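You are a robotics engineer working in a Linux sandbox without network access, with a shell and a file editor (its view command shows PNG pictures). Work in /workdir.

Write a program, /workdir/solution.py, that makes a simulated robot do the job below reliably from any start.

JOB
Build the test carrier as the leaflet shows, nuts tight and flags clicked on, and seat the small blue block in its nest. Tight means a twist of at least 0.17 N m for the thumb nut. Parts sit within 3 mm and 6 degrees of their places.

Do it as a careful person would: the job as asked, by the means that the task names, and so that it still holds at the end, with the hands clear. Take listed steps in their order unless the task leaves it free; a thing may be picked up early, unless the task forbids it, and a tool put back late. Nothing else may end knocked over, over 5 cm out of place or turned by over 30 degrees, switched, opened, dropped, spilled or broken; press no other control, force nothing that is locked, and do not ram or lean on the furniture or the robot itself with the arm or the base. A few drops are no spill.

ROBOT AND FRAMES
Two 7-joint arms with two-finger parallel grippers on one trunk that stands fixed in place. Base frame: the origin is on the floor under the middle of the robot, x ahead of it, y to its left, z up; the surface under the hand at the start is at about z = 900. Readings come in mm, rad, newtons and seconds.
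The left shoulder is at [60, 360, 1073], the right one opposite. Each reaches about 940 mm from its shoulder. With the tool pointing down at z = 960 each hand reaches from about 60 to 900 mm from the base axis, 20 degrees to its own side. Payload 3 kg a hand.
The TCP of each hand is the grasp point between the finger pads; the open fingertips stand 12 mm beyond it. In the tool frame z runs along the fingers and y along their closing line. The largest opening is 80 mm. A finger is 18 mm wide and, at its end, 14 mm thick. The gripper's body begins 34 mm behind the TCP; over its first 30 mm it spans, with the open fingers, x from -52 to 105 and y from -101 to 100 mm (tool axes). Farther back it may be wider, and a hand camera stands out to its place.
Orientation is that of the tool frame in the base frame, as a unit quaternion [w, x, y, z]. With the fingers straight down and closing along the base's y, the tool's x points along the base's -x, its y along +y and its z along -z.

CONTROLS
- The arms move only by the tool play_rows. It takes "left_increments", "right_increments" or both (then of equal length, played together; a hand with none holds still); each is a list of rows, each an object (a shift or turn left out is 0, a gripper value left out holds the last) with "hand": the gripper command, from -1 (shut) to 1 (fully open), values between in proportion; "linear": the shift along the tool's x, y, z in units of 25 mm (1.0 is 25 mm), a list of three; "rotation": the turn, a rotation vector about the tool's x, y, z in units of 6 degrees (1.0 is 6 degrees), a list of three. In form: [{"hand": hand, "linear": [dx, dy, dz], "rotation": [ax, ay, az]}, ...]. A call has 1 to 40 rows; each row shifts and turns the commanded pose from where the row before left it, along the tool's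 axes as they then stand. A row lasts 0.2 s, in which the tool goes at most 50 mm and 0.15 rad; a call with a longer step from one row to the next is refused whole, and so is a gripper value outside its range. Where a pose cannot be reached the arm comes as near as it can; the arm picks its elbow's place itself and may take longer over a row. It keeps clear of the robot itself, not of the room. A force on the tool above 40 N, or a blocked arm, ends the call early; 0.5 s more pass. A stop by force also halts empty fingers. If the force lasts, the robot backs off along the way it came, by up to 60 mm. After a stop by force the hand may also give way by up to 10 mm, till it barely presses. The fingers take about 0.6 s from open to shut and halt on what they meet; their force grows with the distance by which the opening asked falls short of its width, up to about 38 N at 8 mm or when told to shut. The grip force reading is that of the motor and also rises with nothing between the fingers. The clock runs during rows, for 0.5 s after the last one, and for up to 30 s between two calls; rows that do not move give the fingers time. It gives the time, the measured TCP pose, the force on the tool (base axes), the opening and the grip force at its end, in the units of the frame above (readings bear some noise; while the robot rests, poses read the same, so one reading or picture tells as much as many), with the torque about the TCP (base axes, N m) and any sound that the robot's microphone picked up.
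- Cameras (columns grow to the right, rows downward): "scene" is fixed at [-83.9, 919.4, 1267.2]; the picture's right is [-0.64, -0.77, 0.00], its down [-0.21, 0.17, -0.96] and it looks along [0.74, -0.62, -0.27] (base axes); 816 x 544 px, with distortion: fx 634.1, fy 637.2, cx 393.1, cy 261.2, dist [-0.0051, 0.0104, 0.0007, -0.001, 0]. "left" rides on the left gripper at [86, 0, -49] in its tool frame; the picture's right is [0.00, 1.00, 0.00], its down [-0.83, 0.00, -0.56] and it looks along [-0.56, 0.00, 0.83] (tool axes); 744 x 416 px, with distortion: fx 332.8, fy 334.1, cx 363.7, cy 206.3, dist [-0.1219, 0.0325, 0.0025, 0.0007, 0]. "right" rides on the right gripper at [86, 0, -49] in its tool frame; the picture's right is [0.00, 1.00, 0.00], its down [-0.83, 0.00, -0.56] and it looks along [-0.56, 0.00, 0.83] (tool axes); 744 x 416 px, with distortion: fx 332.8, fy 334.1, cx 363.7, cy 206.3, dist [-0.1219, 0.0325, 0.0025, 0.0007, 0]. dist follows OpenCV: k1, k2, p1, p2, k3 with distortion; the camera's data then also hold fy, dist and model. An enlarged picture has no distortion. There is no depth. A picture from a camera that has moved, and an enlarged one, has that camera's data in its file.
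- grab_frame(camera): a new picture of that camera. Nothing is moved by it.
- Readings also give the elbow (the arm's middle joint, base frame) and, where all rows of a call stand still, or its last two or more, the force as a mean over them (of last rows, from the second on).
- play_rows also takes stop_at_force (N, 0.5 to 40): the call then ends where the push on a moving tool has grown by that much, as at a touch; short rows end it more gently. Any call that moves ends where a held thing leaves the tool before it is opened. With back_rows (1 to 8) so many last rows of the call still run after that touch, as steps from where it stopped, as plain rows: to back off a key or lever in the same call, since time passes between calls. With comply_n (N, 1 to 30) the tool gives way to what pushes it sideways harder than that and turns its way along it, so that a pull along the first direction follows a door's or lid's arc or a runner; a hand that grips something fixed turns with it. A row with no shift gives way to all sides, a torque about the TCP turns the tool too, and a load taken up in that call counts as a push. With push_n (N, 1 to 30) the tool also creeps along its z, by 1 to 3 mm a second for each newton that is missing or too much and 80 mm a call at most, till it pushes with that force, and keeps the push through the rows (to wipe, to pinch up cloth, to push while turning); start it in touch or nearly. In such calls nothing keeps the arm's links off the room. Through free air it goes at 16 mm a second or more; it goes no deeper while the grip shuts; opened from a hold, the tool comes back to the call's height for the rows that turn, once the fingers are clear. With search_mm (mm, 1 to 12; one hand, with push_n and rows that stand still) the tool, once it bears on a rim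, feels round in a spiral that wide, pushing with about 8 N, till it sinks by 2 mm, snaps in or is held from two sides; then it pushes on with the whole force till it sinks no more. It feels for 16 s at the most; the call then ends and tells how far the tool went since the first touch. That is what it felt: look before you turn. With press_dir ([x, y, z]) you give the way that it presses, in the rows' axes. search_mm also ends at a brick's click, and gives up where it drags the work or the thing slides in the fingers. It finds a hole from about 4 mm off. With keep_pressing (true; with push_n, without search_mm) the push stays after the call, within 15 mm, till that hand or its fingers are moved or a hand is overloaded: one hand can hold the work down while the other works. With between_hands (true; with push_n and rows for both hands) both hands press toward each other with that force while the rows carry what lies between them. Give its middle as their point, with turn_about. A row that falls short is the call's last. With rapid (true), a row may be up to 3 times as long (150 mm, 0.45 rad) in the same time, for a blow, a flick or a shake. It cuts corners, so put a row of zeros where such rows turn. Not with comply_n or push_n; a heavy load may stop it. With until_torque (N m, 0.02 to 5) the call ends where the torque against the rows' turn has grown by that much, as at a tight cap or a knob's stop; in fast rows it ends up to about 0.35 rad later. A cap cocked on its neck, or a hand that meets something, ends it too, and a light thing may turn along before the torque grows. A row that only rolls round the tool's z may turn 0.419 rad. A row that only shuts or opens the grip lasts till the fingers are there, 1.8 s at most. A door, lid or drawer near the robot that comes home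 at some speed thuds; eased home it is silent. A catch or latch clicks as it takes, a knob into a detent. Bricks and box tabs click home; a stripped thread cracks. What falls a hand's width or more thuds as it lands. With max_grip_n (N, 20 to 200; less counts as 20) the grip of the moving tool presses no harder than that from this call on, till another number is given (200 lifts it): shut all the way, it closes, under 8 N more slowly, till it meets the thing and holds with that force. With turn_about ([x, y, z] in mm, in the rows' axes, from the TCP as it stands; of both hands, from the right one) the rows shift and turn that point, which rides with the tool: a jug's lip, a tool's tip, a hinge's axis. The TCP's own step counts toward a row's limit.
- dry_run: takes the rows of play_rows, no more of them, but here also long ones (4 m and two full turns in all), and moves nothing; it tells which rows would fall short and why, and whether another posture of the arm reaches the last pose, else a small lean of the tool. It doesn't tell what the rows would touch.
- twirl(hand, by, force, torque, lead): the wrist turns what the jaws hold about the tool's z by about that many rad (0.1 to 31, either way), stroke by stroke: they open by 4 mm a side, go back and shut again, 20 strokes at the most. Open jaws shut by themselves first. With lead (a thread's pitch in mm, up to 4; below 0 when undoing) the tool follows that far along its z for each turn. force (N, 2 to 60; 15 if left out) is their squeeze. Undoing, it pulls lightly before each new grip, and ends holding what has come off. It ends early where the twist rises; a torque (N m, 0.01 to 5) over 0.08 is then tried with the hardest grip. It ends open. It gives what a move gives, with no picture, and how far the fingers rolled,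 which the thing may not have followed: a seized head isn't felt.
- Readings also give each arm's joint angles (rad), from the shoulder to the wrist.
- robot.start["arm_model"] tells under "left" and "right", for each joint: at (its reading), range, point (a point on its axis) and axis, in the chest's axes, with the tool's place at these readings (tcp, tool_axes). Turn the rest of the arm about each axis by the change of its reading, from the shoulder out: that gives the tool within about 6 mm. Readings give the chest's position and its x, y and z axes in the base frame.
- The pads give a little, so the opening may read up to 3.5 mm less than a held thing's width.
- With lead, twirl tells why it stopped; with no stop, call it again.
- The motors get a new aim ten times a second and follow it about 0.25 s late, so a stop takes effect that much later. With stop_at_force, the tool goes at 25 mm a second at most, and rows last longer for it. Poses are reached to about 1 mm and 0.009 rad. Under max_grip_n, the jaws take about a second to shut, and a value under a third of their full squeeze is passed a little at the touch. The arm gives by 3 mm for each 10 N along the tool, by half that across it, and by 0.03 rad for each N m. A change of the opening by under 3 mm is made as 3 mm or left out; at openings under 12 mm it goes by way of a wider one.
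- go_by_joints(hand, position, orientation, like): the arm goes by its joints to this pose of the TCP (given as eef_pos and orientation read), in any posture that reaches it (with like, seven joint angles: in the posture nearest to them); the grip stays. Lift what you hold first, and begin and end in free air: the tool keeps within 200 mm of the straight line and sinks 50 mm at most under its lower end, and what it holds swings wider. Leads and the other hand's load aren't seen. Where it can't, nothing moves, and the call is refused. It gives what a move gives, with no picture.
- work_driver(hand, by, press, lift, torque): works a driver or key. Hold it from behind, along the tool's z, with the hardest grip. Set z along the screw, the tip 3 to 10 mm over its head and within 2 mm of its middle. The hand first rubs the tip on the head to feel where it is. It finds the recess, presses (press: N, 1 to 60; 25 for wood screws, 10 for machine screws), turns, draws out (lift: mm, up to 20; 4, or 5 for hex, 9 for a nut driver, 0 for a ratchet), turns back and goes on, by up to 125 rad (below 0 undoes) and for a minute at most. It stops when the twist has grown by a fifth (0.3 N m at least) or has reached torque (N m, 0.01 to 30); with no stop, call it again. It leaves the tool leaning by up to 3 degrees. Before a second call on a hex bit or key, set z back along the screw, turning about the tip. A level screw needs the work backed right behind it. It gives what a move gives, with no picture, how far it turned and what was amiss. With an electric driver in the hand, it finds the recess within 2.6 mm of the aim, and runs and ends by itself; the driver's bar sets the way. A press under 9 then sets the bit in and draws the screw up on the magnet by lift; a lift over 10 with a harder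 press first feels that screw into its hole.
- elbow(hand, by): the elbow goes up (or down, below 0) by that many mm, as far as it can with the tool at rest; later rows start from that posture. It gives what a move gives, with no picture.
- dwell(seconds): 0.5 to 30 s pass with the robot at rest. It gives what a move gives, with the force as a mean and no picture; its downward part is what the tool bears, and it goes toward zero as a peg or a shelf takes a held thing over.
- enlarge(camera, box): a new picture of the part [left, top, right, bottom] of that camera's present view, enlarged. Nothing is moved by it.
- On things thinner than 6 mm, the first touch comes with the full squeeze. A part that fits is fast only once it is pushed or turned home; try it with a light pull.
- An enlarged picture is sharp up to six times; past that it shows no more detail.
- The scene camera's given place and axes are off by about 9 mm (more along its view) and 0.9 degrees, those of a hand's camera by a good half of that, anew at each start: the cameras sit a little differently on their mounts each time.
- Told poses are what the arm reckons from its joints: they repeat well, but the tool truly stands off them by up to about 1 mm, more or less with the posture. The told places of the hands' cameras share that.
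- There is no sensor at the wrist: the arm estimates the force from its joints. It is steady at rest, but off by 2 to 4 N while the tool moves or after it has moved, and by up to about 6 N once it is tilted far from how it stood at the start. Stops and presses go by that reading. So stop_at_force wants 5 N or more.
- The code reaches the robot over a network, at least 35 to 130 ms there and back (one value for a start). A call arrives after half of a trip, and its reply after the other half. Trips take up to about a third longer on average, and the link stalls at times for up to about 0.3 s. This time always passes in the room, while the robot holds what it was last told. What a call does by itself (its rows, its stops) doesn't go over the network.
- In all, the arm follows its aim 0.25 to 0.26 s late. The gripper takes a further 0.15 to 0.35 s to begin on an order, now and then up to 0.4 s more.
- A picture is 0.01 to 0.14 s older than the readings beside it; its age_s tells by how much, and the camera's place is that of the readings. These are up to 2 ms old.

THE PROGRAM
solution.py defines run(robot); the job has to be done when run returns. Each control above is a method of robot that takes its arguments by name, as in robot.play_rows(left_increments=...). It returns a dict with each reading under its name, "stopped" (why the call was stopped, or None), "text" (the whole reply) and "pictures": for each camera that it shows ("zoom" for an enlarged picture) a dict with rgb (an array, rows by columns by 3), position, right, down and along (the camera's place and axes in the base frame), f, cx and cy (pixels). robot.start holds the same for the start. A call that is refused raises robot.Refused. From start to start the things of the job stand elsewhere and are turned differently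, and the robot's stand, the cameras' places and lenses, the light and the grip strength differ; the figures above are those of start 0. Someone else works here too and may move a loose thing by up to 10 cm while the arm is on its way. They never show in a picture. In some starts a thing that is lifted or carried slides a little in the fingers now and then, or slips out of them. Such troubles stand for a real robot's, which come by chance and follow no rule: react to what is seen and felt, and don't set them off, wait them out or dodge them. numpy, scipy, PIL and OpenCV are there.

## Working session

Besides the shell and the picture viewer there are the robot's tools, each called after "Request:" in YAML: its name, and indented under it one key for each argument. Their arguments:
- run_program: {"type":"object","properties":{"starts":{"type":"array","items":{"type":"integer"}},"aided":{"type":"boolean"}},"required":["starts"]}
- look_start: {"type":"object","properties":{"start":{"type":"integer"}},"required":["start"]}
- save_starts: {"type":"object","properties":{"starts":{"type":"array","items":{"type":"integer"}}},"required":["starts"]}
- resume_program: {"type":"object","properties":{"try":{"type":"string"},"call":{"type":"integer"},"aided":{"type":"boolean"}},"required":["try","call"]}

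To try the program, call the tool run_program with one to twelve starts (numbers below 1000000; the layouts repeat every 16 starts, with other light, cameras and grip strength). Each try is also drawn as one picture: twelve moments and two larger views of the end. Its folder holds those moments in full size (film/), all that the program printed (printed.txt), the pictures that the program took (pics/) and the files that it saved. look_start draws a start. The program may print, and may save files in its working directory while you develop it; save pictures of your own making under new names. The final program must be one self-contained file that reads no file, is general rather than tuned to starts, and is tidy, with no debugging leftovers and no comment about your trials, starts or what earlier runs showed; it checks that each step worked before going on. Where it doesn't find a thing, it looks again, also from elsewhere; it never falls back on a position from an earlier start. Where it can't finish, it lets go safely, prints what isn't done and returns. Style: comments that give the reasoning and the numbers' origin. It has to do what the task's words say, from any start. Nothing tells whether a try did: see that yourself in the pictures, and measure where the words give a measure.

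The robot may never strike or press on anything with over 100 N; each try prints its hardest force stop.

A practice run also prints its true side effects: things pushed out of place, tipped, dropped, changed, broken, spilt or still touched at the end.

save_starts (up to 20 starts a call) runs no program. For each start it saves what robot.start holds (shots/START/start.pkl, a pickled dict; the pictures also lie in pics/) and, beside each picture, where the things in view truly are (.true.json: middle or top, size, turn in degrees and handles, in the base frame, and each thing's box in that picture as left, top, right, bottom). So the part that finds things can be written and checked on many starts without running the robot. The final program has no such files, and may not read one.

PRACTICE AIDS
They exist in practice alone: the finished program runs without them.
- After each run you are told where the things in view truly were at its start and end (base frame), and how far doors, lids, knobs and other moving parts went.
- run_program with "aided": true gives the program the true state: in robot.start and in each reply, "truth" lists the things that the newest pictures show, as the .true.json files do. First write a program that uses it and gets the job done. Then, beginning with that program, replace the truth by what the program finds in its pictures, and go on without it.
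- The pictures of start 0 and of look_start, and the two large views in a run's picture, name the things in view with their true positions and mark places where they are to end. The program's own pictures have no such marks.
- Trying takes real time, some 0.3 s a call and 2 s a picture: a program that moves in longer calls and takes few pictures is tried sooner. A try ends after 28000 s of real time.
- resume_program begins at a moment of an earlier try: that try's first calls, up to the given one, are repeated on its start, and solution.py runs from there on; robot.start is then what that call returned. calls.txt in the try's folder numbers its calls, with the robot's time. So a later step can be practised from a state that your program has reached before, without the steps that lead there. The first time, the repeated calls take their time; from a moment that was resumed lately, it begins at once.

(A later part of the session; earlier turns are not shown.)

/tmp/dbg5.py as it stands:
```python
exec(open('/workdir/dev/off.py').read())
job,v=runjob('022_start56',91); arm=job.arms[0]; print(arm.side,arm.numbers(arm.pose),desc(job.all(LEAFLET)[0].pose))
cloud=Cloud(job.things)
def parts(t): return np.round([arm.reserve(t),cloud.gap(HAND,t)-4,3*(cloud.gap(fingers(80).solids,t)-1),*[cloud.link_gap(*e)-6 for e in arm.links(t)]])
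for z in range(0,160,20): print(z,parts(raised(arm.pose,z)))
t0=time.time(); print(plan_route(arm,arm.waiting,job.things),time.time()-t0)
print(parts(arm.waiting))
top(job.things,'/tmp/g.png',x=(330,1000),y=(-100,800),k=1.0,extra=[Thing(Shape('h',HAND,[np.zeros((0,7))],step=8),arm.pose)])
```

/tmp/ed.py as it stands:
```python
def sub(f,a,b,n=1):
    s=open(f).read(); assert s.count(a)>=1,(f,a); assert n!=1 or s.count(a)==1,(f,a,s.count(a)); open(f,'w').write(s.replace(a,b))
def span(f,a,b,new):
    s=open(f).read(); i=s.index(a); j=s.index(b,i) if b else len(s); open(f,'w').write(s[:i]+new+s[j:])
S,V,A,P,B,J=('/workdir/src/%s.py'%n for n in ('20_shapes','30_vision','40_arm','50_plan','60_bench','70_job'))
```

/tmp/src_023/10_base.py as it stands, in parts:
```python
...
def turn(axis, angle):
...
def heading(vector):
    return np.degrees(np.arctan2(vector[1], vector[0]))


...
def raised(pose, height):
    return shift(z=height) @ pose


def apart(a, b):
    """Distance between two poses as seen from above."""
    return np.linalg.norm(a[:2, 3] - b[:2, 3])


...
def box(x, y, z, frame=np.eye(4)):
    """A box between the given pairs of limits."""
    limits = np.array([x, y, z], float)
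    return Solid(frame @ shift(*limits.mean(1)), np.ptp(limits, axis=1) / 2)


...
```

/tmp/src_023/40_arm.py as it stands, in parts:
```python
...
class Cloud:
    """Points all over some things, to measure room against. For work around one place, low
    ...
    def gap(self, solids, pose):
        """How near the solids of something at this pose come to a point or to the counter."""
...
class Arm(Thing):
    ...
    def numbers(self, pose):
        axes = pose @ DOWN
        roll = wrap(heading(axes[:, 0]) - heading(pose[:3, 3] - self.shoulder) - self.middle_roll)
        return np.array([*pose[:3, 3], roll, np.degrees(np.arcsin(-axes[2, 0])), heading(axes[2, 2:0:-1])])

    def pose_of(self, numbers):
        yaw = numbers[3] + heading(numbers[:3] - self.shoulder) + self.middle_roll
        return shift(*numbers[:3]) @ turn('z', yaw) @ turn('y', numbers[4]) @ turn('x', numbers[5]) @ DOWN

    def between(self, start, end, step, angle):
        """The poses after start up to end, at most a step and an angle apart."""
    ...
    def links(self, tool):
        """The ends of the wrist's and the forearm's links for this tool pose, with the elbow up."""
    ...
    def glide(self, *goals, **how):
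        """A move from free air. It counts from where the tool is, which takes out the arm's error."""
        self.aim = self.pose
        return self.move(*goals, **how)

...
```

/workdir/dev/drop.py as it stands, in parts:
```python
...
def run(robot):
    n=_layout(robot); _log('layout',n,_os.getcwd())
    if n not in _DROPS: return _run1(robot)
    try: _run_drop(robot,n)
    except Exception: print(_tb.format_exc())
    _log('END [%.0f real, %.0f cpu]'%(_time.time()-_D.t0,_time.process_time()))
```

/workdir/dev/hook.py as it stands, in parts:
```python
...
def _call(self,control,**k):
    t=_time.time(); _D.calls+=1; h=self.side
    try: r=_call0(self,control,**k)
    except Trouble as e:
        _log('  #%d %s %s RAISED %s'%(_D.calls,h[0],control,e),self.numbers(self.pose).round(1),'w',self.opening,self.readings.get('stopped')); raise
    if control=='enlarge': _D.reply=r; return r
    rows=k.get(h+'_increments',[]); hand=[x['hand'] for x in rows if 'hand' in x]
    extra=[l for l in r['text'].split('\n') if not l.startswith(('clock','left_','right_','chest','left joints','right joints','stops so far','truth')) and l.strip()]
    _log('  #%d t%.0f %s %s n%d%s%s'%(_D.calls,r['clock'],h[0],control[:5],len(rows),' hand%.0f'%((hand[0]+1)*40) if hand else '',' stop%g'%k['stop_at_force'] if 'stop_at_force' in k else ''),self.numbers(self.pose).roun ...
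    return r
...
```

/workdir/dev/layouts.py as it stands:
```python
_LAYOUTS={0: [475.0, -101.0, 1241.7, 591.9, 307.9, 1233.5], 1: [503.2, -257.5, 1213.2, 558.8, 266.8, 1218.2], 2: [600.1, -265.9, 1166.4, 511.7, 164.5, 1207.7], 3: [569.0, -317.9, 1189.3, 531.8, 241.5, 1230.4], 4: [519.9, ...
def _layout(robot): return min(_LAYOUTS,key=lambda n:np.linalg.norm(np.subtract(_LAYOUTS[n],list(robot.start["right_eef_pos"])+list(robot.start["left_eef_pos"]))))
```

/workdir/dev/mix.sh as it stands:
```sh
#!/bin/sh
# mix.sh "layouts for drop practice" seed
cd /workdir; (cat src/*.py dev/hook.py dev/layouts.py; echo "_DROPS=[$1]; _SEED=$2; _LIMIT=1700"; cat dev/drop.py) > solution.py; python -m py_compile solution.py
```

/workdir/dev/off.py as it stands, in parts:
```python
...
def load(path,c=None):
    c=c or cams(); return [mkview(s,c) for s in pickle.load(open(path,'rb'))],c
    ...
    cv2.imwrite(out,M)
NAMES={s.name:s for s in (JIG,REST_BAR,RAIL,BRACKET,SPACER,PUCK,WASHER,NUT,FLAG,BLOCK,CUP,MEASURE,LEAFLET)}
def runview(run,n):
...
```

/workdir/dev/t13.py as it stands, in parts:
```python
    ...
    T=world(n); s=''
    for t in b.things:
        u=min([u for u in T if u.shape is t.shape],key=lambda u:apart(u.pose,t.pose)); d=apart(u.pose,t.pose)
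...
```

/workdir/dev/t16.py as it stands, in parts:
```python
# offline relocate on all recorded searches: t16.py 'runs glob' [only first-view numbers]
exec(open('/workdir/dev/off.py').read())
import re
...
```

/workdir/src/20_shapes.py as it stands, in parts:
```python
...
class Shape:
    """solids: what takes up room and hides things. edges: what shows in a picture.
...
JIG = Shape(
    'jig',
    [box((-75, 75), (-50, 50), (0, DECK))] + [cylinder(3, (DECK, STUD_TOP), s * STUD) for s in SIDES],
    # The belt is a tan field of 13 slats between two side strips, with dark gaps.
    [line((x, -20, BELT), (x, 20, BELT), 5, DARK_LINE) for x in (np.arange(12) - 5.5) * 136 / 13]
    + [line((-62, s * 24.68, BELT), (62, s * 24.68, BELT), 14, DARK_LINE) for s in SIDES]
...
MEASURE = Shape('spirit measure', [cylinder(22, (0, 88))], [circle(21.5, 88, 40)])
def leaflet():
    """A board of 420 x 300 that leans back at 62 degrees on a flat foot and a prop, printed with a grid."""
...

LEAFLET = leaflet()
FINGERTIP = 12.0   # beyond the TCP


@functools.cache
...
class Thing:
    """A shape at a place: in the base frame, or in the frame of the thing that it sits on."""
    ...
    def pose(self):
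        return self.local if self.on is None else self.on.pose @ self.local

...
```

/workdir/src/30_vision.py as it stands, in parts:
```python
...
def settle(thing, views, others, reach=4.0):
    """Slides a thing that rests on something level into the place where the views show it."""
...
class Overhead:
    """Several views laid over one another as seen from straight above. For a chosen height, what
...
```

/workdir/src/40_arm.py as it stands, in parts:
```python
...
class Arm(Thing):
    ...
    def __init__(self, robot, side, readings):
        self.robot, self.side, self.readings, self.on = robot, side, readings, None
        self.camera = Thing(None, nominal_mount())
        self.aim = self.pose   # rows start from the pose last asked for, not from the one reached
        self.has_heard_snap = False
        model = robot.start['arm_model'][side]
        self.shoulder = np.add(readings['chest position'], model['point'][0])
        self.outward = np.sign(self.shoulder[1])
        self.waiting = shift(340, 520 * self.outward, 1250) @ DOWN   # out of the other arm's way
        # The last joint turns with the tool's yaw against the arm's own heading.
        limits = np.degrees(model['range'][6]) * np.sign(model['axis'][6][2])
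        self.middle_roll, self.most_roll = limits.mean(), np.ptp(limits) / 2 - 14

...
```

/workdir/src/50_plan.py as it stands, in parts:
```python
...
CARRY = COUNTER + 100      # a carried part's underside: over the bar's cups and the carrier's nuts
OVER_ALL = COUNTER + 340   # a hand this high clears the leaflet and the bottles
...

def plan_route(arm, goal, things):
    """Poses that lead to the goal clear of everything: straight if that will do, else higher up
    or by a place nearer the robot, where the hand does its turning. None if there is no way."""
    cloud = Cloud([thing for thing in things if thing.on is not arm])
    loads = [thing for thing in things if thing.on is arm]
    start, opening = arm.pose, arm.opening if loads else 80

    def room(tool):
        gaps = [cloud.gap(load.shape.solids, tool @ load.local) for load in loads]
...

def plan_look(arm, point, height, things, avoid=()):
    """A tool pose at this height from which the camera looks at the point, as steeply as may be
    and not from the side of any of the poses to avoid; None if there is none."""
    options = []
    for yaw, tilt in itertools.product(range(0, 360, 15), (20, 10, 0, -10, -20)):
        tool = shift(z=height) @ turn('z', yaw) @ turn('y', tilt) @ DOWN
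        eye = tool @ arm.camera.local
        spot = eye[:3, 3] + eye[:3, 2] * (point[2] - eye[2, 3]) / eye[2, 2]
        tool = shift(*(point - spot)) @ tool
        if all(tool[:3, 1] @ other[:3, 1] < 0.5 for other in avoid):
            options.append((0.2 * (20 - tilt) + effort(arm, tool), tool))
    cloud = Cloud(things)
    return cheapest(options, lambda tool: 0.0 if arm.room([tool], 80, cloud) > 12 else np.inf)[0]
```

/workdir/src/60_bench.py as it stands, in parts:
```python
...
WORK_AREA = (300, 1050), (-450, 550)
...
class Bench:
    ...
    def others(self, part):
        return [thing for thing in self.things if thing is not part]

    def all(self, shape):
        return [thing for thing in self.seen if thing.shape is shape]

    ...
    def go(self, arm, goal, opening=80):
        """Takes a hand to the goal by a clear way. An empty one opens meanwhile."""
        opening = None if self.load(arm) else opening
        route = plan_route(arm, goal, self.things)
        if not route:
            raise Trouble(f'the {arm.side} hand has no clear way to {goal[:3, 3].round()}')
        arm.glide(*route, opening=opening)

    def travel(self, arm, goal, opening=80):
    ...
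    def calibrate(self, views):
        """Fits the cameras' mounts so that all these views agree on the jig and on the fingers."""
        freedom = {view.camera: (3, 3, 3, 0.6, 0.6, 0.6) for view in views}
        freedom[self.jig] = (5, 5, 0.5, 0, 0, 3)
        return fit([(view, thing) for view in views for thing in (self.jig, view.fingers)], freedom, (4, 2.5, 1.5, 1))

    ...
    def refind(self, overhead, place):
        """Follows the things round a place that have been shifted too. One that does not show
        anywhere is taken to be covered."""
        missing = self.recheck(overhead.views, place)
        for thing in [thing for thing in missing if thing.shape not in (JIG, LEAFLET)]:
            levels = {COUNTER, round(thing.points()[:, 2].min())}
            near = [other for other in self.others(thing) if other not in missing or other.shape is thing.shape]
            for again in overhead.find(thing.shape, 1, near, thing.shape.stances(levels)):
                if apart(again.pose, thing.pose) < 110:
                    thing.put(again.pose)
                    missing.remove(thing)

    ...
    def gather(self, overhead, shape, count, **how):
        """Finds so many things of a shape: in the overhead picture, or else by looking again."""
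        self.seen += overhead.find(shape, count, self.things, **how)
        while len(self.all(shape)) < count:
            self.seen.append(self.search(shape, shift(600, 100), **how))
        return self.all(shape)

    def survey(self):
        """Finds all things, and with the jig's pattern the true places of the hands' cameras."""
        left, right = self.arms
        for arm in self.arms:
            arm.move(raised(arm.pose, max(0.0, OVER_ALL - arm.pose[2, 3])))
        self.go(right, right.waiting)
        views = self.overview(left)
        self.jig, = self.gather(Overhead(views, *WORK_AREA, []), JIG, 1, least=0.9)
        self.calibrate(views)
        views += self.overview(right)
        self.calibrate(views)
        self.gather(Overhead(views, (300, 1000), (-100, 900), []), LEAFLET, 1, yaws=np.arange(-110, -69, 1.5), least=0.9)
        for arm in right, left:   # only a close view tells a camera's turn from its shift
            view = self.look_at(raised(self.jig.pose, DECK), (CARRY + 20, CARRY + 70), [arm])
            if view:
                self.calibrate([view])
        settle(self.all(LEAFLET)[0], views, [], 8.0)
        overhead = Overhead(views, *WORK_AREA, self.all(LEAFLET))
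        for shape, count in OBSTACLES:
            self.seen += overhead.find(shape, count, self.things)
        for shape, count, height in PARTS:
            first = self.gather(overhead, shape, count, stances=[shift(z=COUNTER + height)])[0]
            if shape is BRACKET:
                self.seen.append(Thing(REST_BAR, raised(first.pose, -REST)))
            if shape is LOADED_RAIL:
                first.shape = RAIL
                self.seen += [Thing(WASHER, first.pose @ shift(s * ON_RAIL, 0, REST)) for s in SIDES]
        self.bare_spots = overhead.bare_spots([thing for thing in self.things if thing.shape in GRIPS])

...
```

View /tmp/g.png

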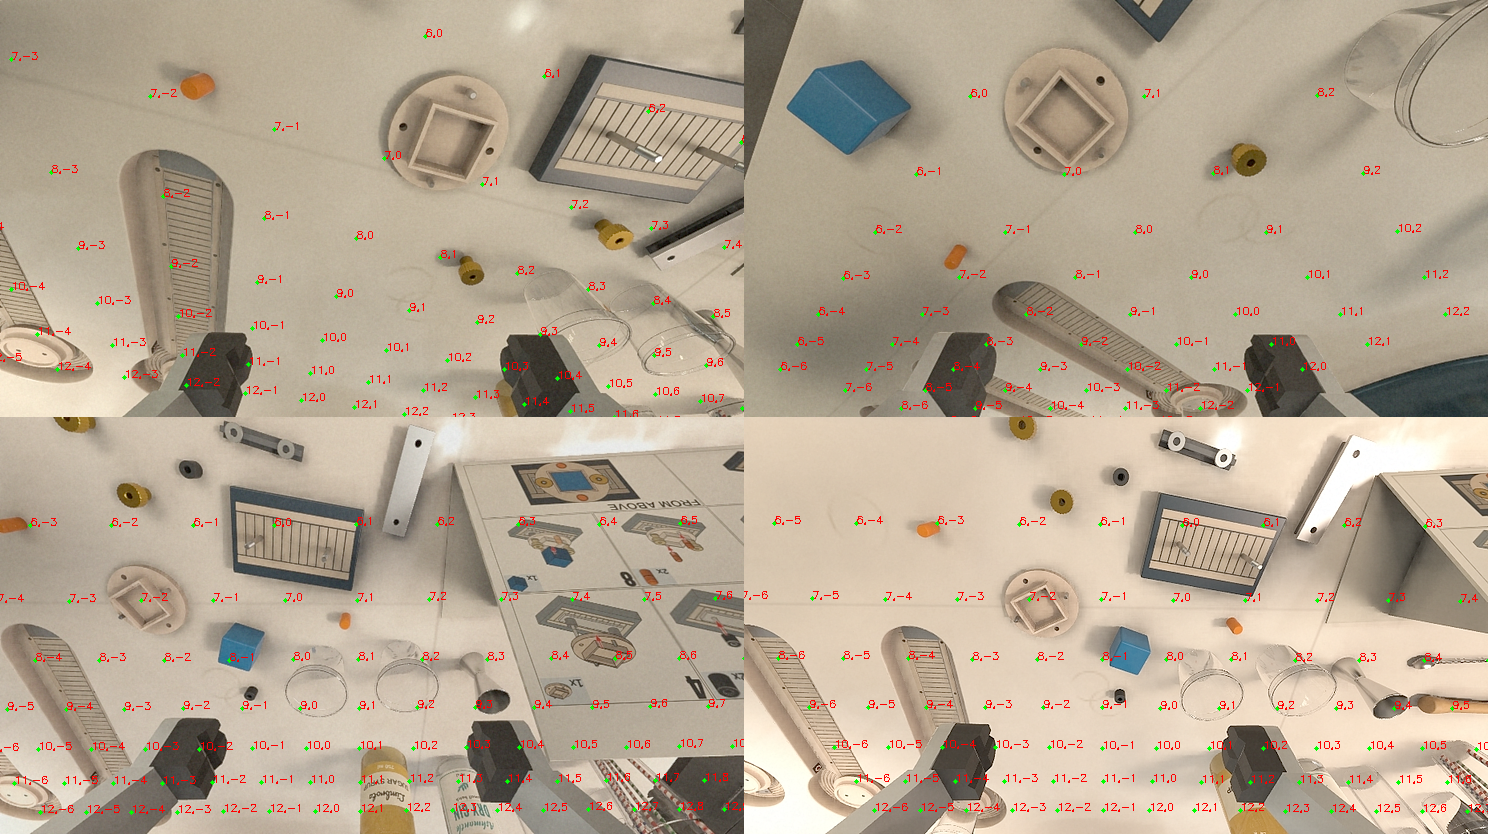

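```bash
cd /workdir; export OMP_NUM_THREADS=1 OPENBLAS_NUM_THREADS=1; python - <<'E'
exec(open('/tmp/ed.py').read())
sub(S,"LEAFLET = leaflet()\n","""LEAFLET = leaflet()
# The bar's bottles stand in a row 370 mm behind the leaflet. The hands keep in front of them.
BOTTLES = Shape('bottles', [box((360, 440), (-400, 200), (0, 320))], [np.zeros((0, 7))], clear=True, step=20)
""")
sub(B,"""        settle(self.all(LEAFLET)[0], views, [], 8.0)
        overhead = Overhead(views, *WORK_AREA, self.all(LEAFLET))
""","""        overhead = Overhead(views, *WORK_AREA, [stand])
""")
sub(B,"""        self.gather(Overhead(views, (300, 1000), (-100, 900), []), LEAFLET, 1, yaws=np.arange(-110, -69, 1.5), least=0.9)
""","""        overhead = Overhead(views, (300, 1000), (-100, 900), [])
        stand, = self.gather(overhead, LEAFLET, 1, yaws=np.arange(-110, -69, 1.5), least=0.9)   # it faces the robot
        self.seen.append(Thing(BOTTLES, turn('z', -heading(stand.pose[:, 0])), stand))
""")
sub(B,"""                self.calibrate([view])
""","""                self.calibrate([view])
        settle(stand, views, [], 8.0)
""")
sub(B,"""        for thing in [thing for thing in missing if thing.shape not in (JIG, LEAFLET)]:
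""","""        for thing in list(missing):
            if thing.shape in (JIG, LEAFLET) or any(apart(other.pose, thing.pose) < 10 for other in self.others(thing)):
                continue
""")
span(P,"def plan_route(","def plan_look(",'''def routes(arm, start, goal):
    """Ways between two poses, the shortest first: straight, higher up, or by a place nearer the
    robot, where the hand does its turning."""
    first, last = arm.numbers(start), arm.numbers(goal)
    ways = [[goal]]
    for z in (max(first[2], last[2]), CARRY + 90, OVER_ALL):
        up, over = raised(start, z - first[2]), raised(goal, z - last[2])
        ways.append([up, over, goal])
        for x, y in itertools.product((600, 480, 360), (-150, 0, 150, 300)):
            turning = [arm.pose_of(np.r_[x, y * arm.outward, z, ends[3:]]) for ends in (first, last)]
            ways += [turning + [goal], turning + [over, goal], [up] + turning + [goal]]
    return sorted(ways, key=lambda way: sum(np.linalg.norm((b - a)[:3, 3]) for a, b in zip([start] + way, way)))


def plan_route(arm, goal, things):
    """Poses that lead to the goal clear of everything, or None if there is no way. Out of a
    corner, the hand first goes back the way it came."""
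    cloud = Cloud([thing for thing in things if thing.on is not arm])
    loads = [thing for thing in things if thing.on is arm]
    opening = arm.opening if loads else 80

    def room(tool):
        gaps = [cloud.gap(load.shape.solids, tool @ load.local) for load in loads]
        return min([arm.room([tool], opening, cloud, -np.inf)] + gaps)

    # Near its ends a route cannot have much more room than they have.
    ends = [(end[:3, 3], room(end) - 2) for end in (arm.pose, goal)]

    def is_clear(way, wanted):
        return all(room(pose) >= min(wanted, *(least + 0.05 * np.linalg.norm(pose[:3, 3] - place) for place, least in ends))
                   for a, b in itertools.pairwise(way) for pose in arm.between(a, b, 15, 8))

    for retreat, wanted in itertools.product(([arm.pose], [arm.pose] + arm.way_back), (12, 4)):
        if is_clear(retreat, wanted):
            for route in routes(arm, retreat[-1], goal):
                if is_clear(retreat[-1:] + route, wanted):
                    return retreat[1:] + route
    return None


''')
sub(A,"        self.has_heard_snap = False\n","        self.way_back, self.has_heard_snap = [], False\n")
sub(B,"        arm.glide(*route, opening=opening)\n","        arm.way_back = [arm.pose, *route][::-1]\n        arm.glide(*route, opening=opening)\n")
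H='/workdir/dev/hook.py'
sub(H,"'w',r[h+'_width'],'(%.0fs)'","'w',r[h+'_width'],'J',np.round(r[h+'_joint angles'],1)[:3].tolist(),'sw %.0f'%np.linalg.norm(self.links(self.pose)[1][1]-r[h+'_elbow']),'(%.0fs)'")
D='/workdir/dev/drop.py'
sub(D,"n=_layout(robot);","n=int(_os.getcwd().split('start')[-1]);")
sub('/workdir/dev/mix.sh'," dev/layouts.py","")
sub('/workdir/dev/off.py',"CUP,MEASURE,LEAFLET)","CUP,MEASURE,LEAFLET,BOTTLES)")
E
grep -n "layout" runs/022_start34/log.txt | head -2; python dev/t13.py 0 5 2>&1 | tail -3 | cut -c1-200; cat dev/t15.py
```

```text
1:layout 9 /workdir/runs/022_start34
  File "/workdir/dev/t13.py", line 14, in <module>
    u=min([u for u in T if u.shape is t.shape],key=lambda u:apart(u.pose,t.pose)); d=apart(u.pose,t.pose)
ValueError: min() iterable argument is empty
exec(open('/workdir/dev/t6.py').read().split("if __name__=='__main__':\n  st")[0])
class R:
    def __init__(s,n): s.start=pickle.load(open(f'shots/{n}/start.pkl','rb'))
for n in map(int,sys.argv[1:]) if sys.argv[1:] else range(16):
    T=world(n); job=Job(R(n)); job.seen=T; arms=job.arms
    V,c=survey(n); V=V[:8]
    for h in c: c[h].local=C[n][h]
    job.bare_spots=Overhead(V,*WORK_AREA,[T[-1]]).bare_spots([t for t in T if t.shape in GRIPS])
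    jig=job.all(JIG)[0]; puck=job.all(PUCK)[0]; out=[]; t0=time.time()
    for seat in seats_on(jig,puck):
        part=job.part_for(seat)
        for rep in range(2):
            g,_=plan_grasp(arms,part,seat,T)
            others=Cloud(job.others(part),seat.pose)
            if g is None: out.append(part.shape.name+':NONE'); break
            held=inverse(g.tool)@part.pose; pl,c=plan_placing(g.arm,held,seat,others)
            b=''.join(' %s%.0f'%(k,v) for k,v in zip(('o','sk','t','ln','sh','w','side'),g.bends) if abs(v)>=0.8 and not(k=='o' and part is puck) and not (k=='sk' and not part.shape.period))
            s='%s %s'%(part.shape.name.split()[-1][:3],g.arm.side[0].upper())+b+(' R%.0f'%g.room if g.room<7 else '')+(' RELAY' if c>RELAY else (' d%.0f'%pl[1] if pl[1]>7 else '')+(' c%.0f'%c if c>12 else ''))
            if len(s)>6: out.append(s)
            if c<=RELAY: break
            old=part.pose; part.local,part.on=held,g.arm; t1=time.time()
            keep=g.arm.readings; g.arm.readings=dict(keep); g.arm.readings[g.arm.side+'_eef_pos']=g.way[-1][:3,3]
            tool,short=plan_staging(arms,part,seat,job.others(part),job.bare_spots); g.arm.readings=keep
            part.put(tool@held); out.append('->%s %.0fs'%(desc(part.pose)[[0,1,3]].round(),time.time()-t1))
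        part.put(seat.pose@shift(z=-6*(seat.shape is NUT)),seat.base)
        if seat.shape in (NUT,FLAG):
            a,f,l=job.free_rolls(part,28 if seat.shape is NUT else 37.6,33 if seat.shape is NUT else 2)
            if f-l<280: out.append('%s span %s %.0f..%.0f'%(seat.shape.name[-4:],a.side[0],f,l))
    print(n,'%.0fs'%(time.time()-t0),' | '.join(out),flush=True)
```

```bash
cd /workdir; export OMP_NUM_THREADS=1 OPENBLAS_NUM_THREADS=1; sed -i 's/    for t in b.things:/    for t in [t for t in b.things if t.shape is not BOTTLES]:/' dev/t13.py; sed -i 's/    jig=job.all(JIG)\[0\]; puck/    st=job.all(LEAFLET)[0]; T.append(Thing(BOTTLES,turn("z",-heading(st.pose[:,0])),st)); jig=job.all(JIG)[0]; puck/' dev/t15.py; python dev/t13.py 0 5 2>&1 | tail -3 | cut -c1-200; python dev/t15.py 0 1 2 3 8 & python dev/t15.py 9 10 12 4 5; wait; python /tmp/dbg5.py | tail -2; dev/mix.sh "67,72,73" 1
```

```text
0 13s 19 18  jig 1.3 lea 1.1 cup 3.2 cup 2.5 mea 1.4 bra 1.8 res 1.8 puc 1.9 blo 2.8 nut 1.1 nut 2.2 fla 1.6 fla 1.7 rai 1.1 was 0.7 was 1.4 spa 1.4 spa 1.0
5 12s 19 18  jig 1.3 lea 0.7 cup 2.1 cup 1.6 mea 1.0 bra 0.9 res 0.9 puc 1.1 blo 1.3 nut 0.9 nut 1.6 fla 0.9 fla 1.5 rai 0.7 was 0.9 was 0.5 spa 0.9 spa 1.5
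0 4s bra L o-44 d24 | puc L R6 | was L d9 | was L d9 | nut L t-12 | blo L o13 sk-11 t60 ln6
9 14s bra R o-4 t18 d18 | puc L R6 | was L R0 d9 | was L d9
1 22s bra L o44 t24 d14 | spa R t-12 R5 | puc L R5 | was L R0 d9 | was L R1 d9 | blo R o10 t32 ln-14 sh4 R2 c14
10 20s bra L o22 t45 d24 | spa L t24 sh4 | spa L o2 t14 ln10 side-5 R1 | puc L R6 | was L t-10 R6 d13 c13 | was L d9 | blo L o8 t3 ln-4 sh2 R7
2 10s bra R o44 t36 d14 | spa L t24 sh4 | puc L R6 | was L R2 d9 | was L d9
12 20s bra L o39 side-9 d18 | spa L t-12 R5 | puc R sk-6 t1 ln1 R0 | was L sh3 R-0 d9 | was L d9 | nut R t-12
3 19s bra L o44 t24 d14 | spa R t-12 R5 | puc L R6 | was L sh3 R-0 d9 | was L R-1 d9 | nut L t-12 | fla L t12 sh5 R6
4 11s bra L o44 sk6 t17 sh4 w-5 R3 d10 | puc L t13 sh2 side14 R6 | was L d9 | was L d9 | nut R t-12
8 14s bra L t-1 ln3 R7 d10 | puc L R6 | was L t-12 sh3 d11 | was L d9 | nut L o-4 R3 | nut L t-12 R7
5 15s bra R o14 sk-8 t2 ln9 side-35 R6 d18 | spa R t-12 R5 | puc L R6 | was L o2 t23 ln1 sh3 R7 d11 | was L d9
None 0.8377158641815186
[135.  18.  63. 939. 939. 939.]
```

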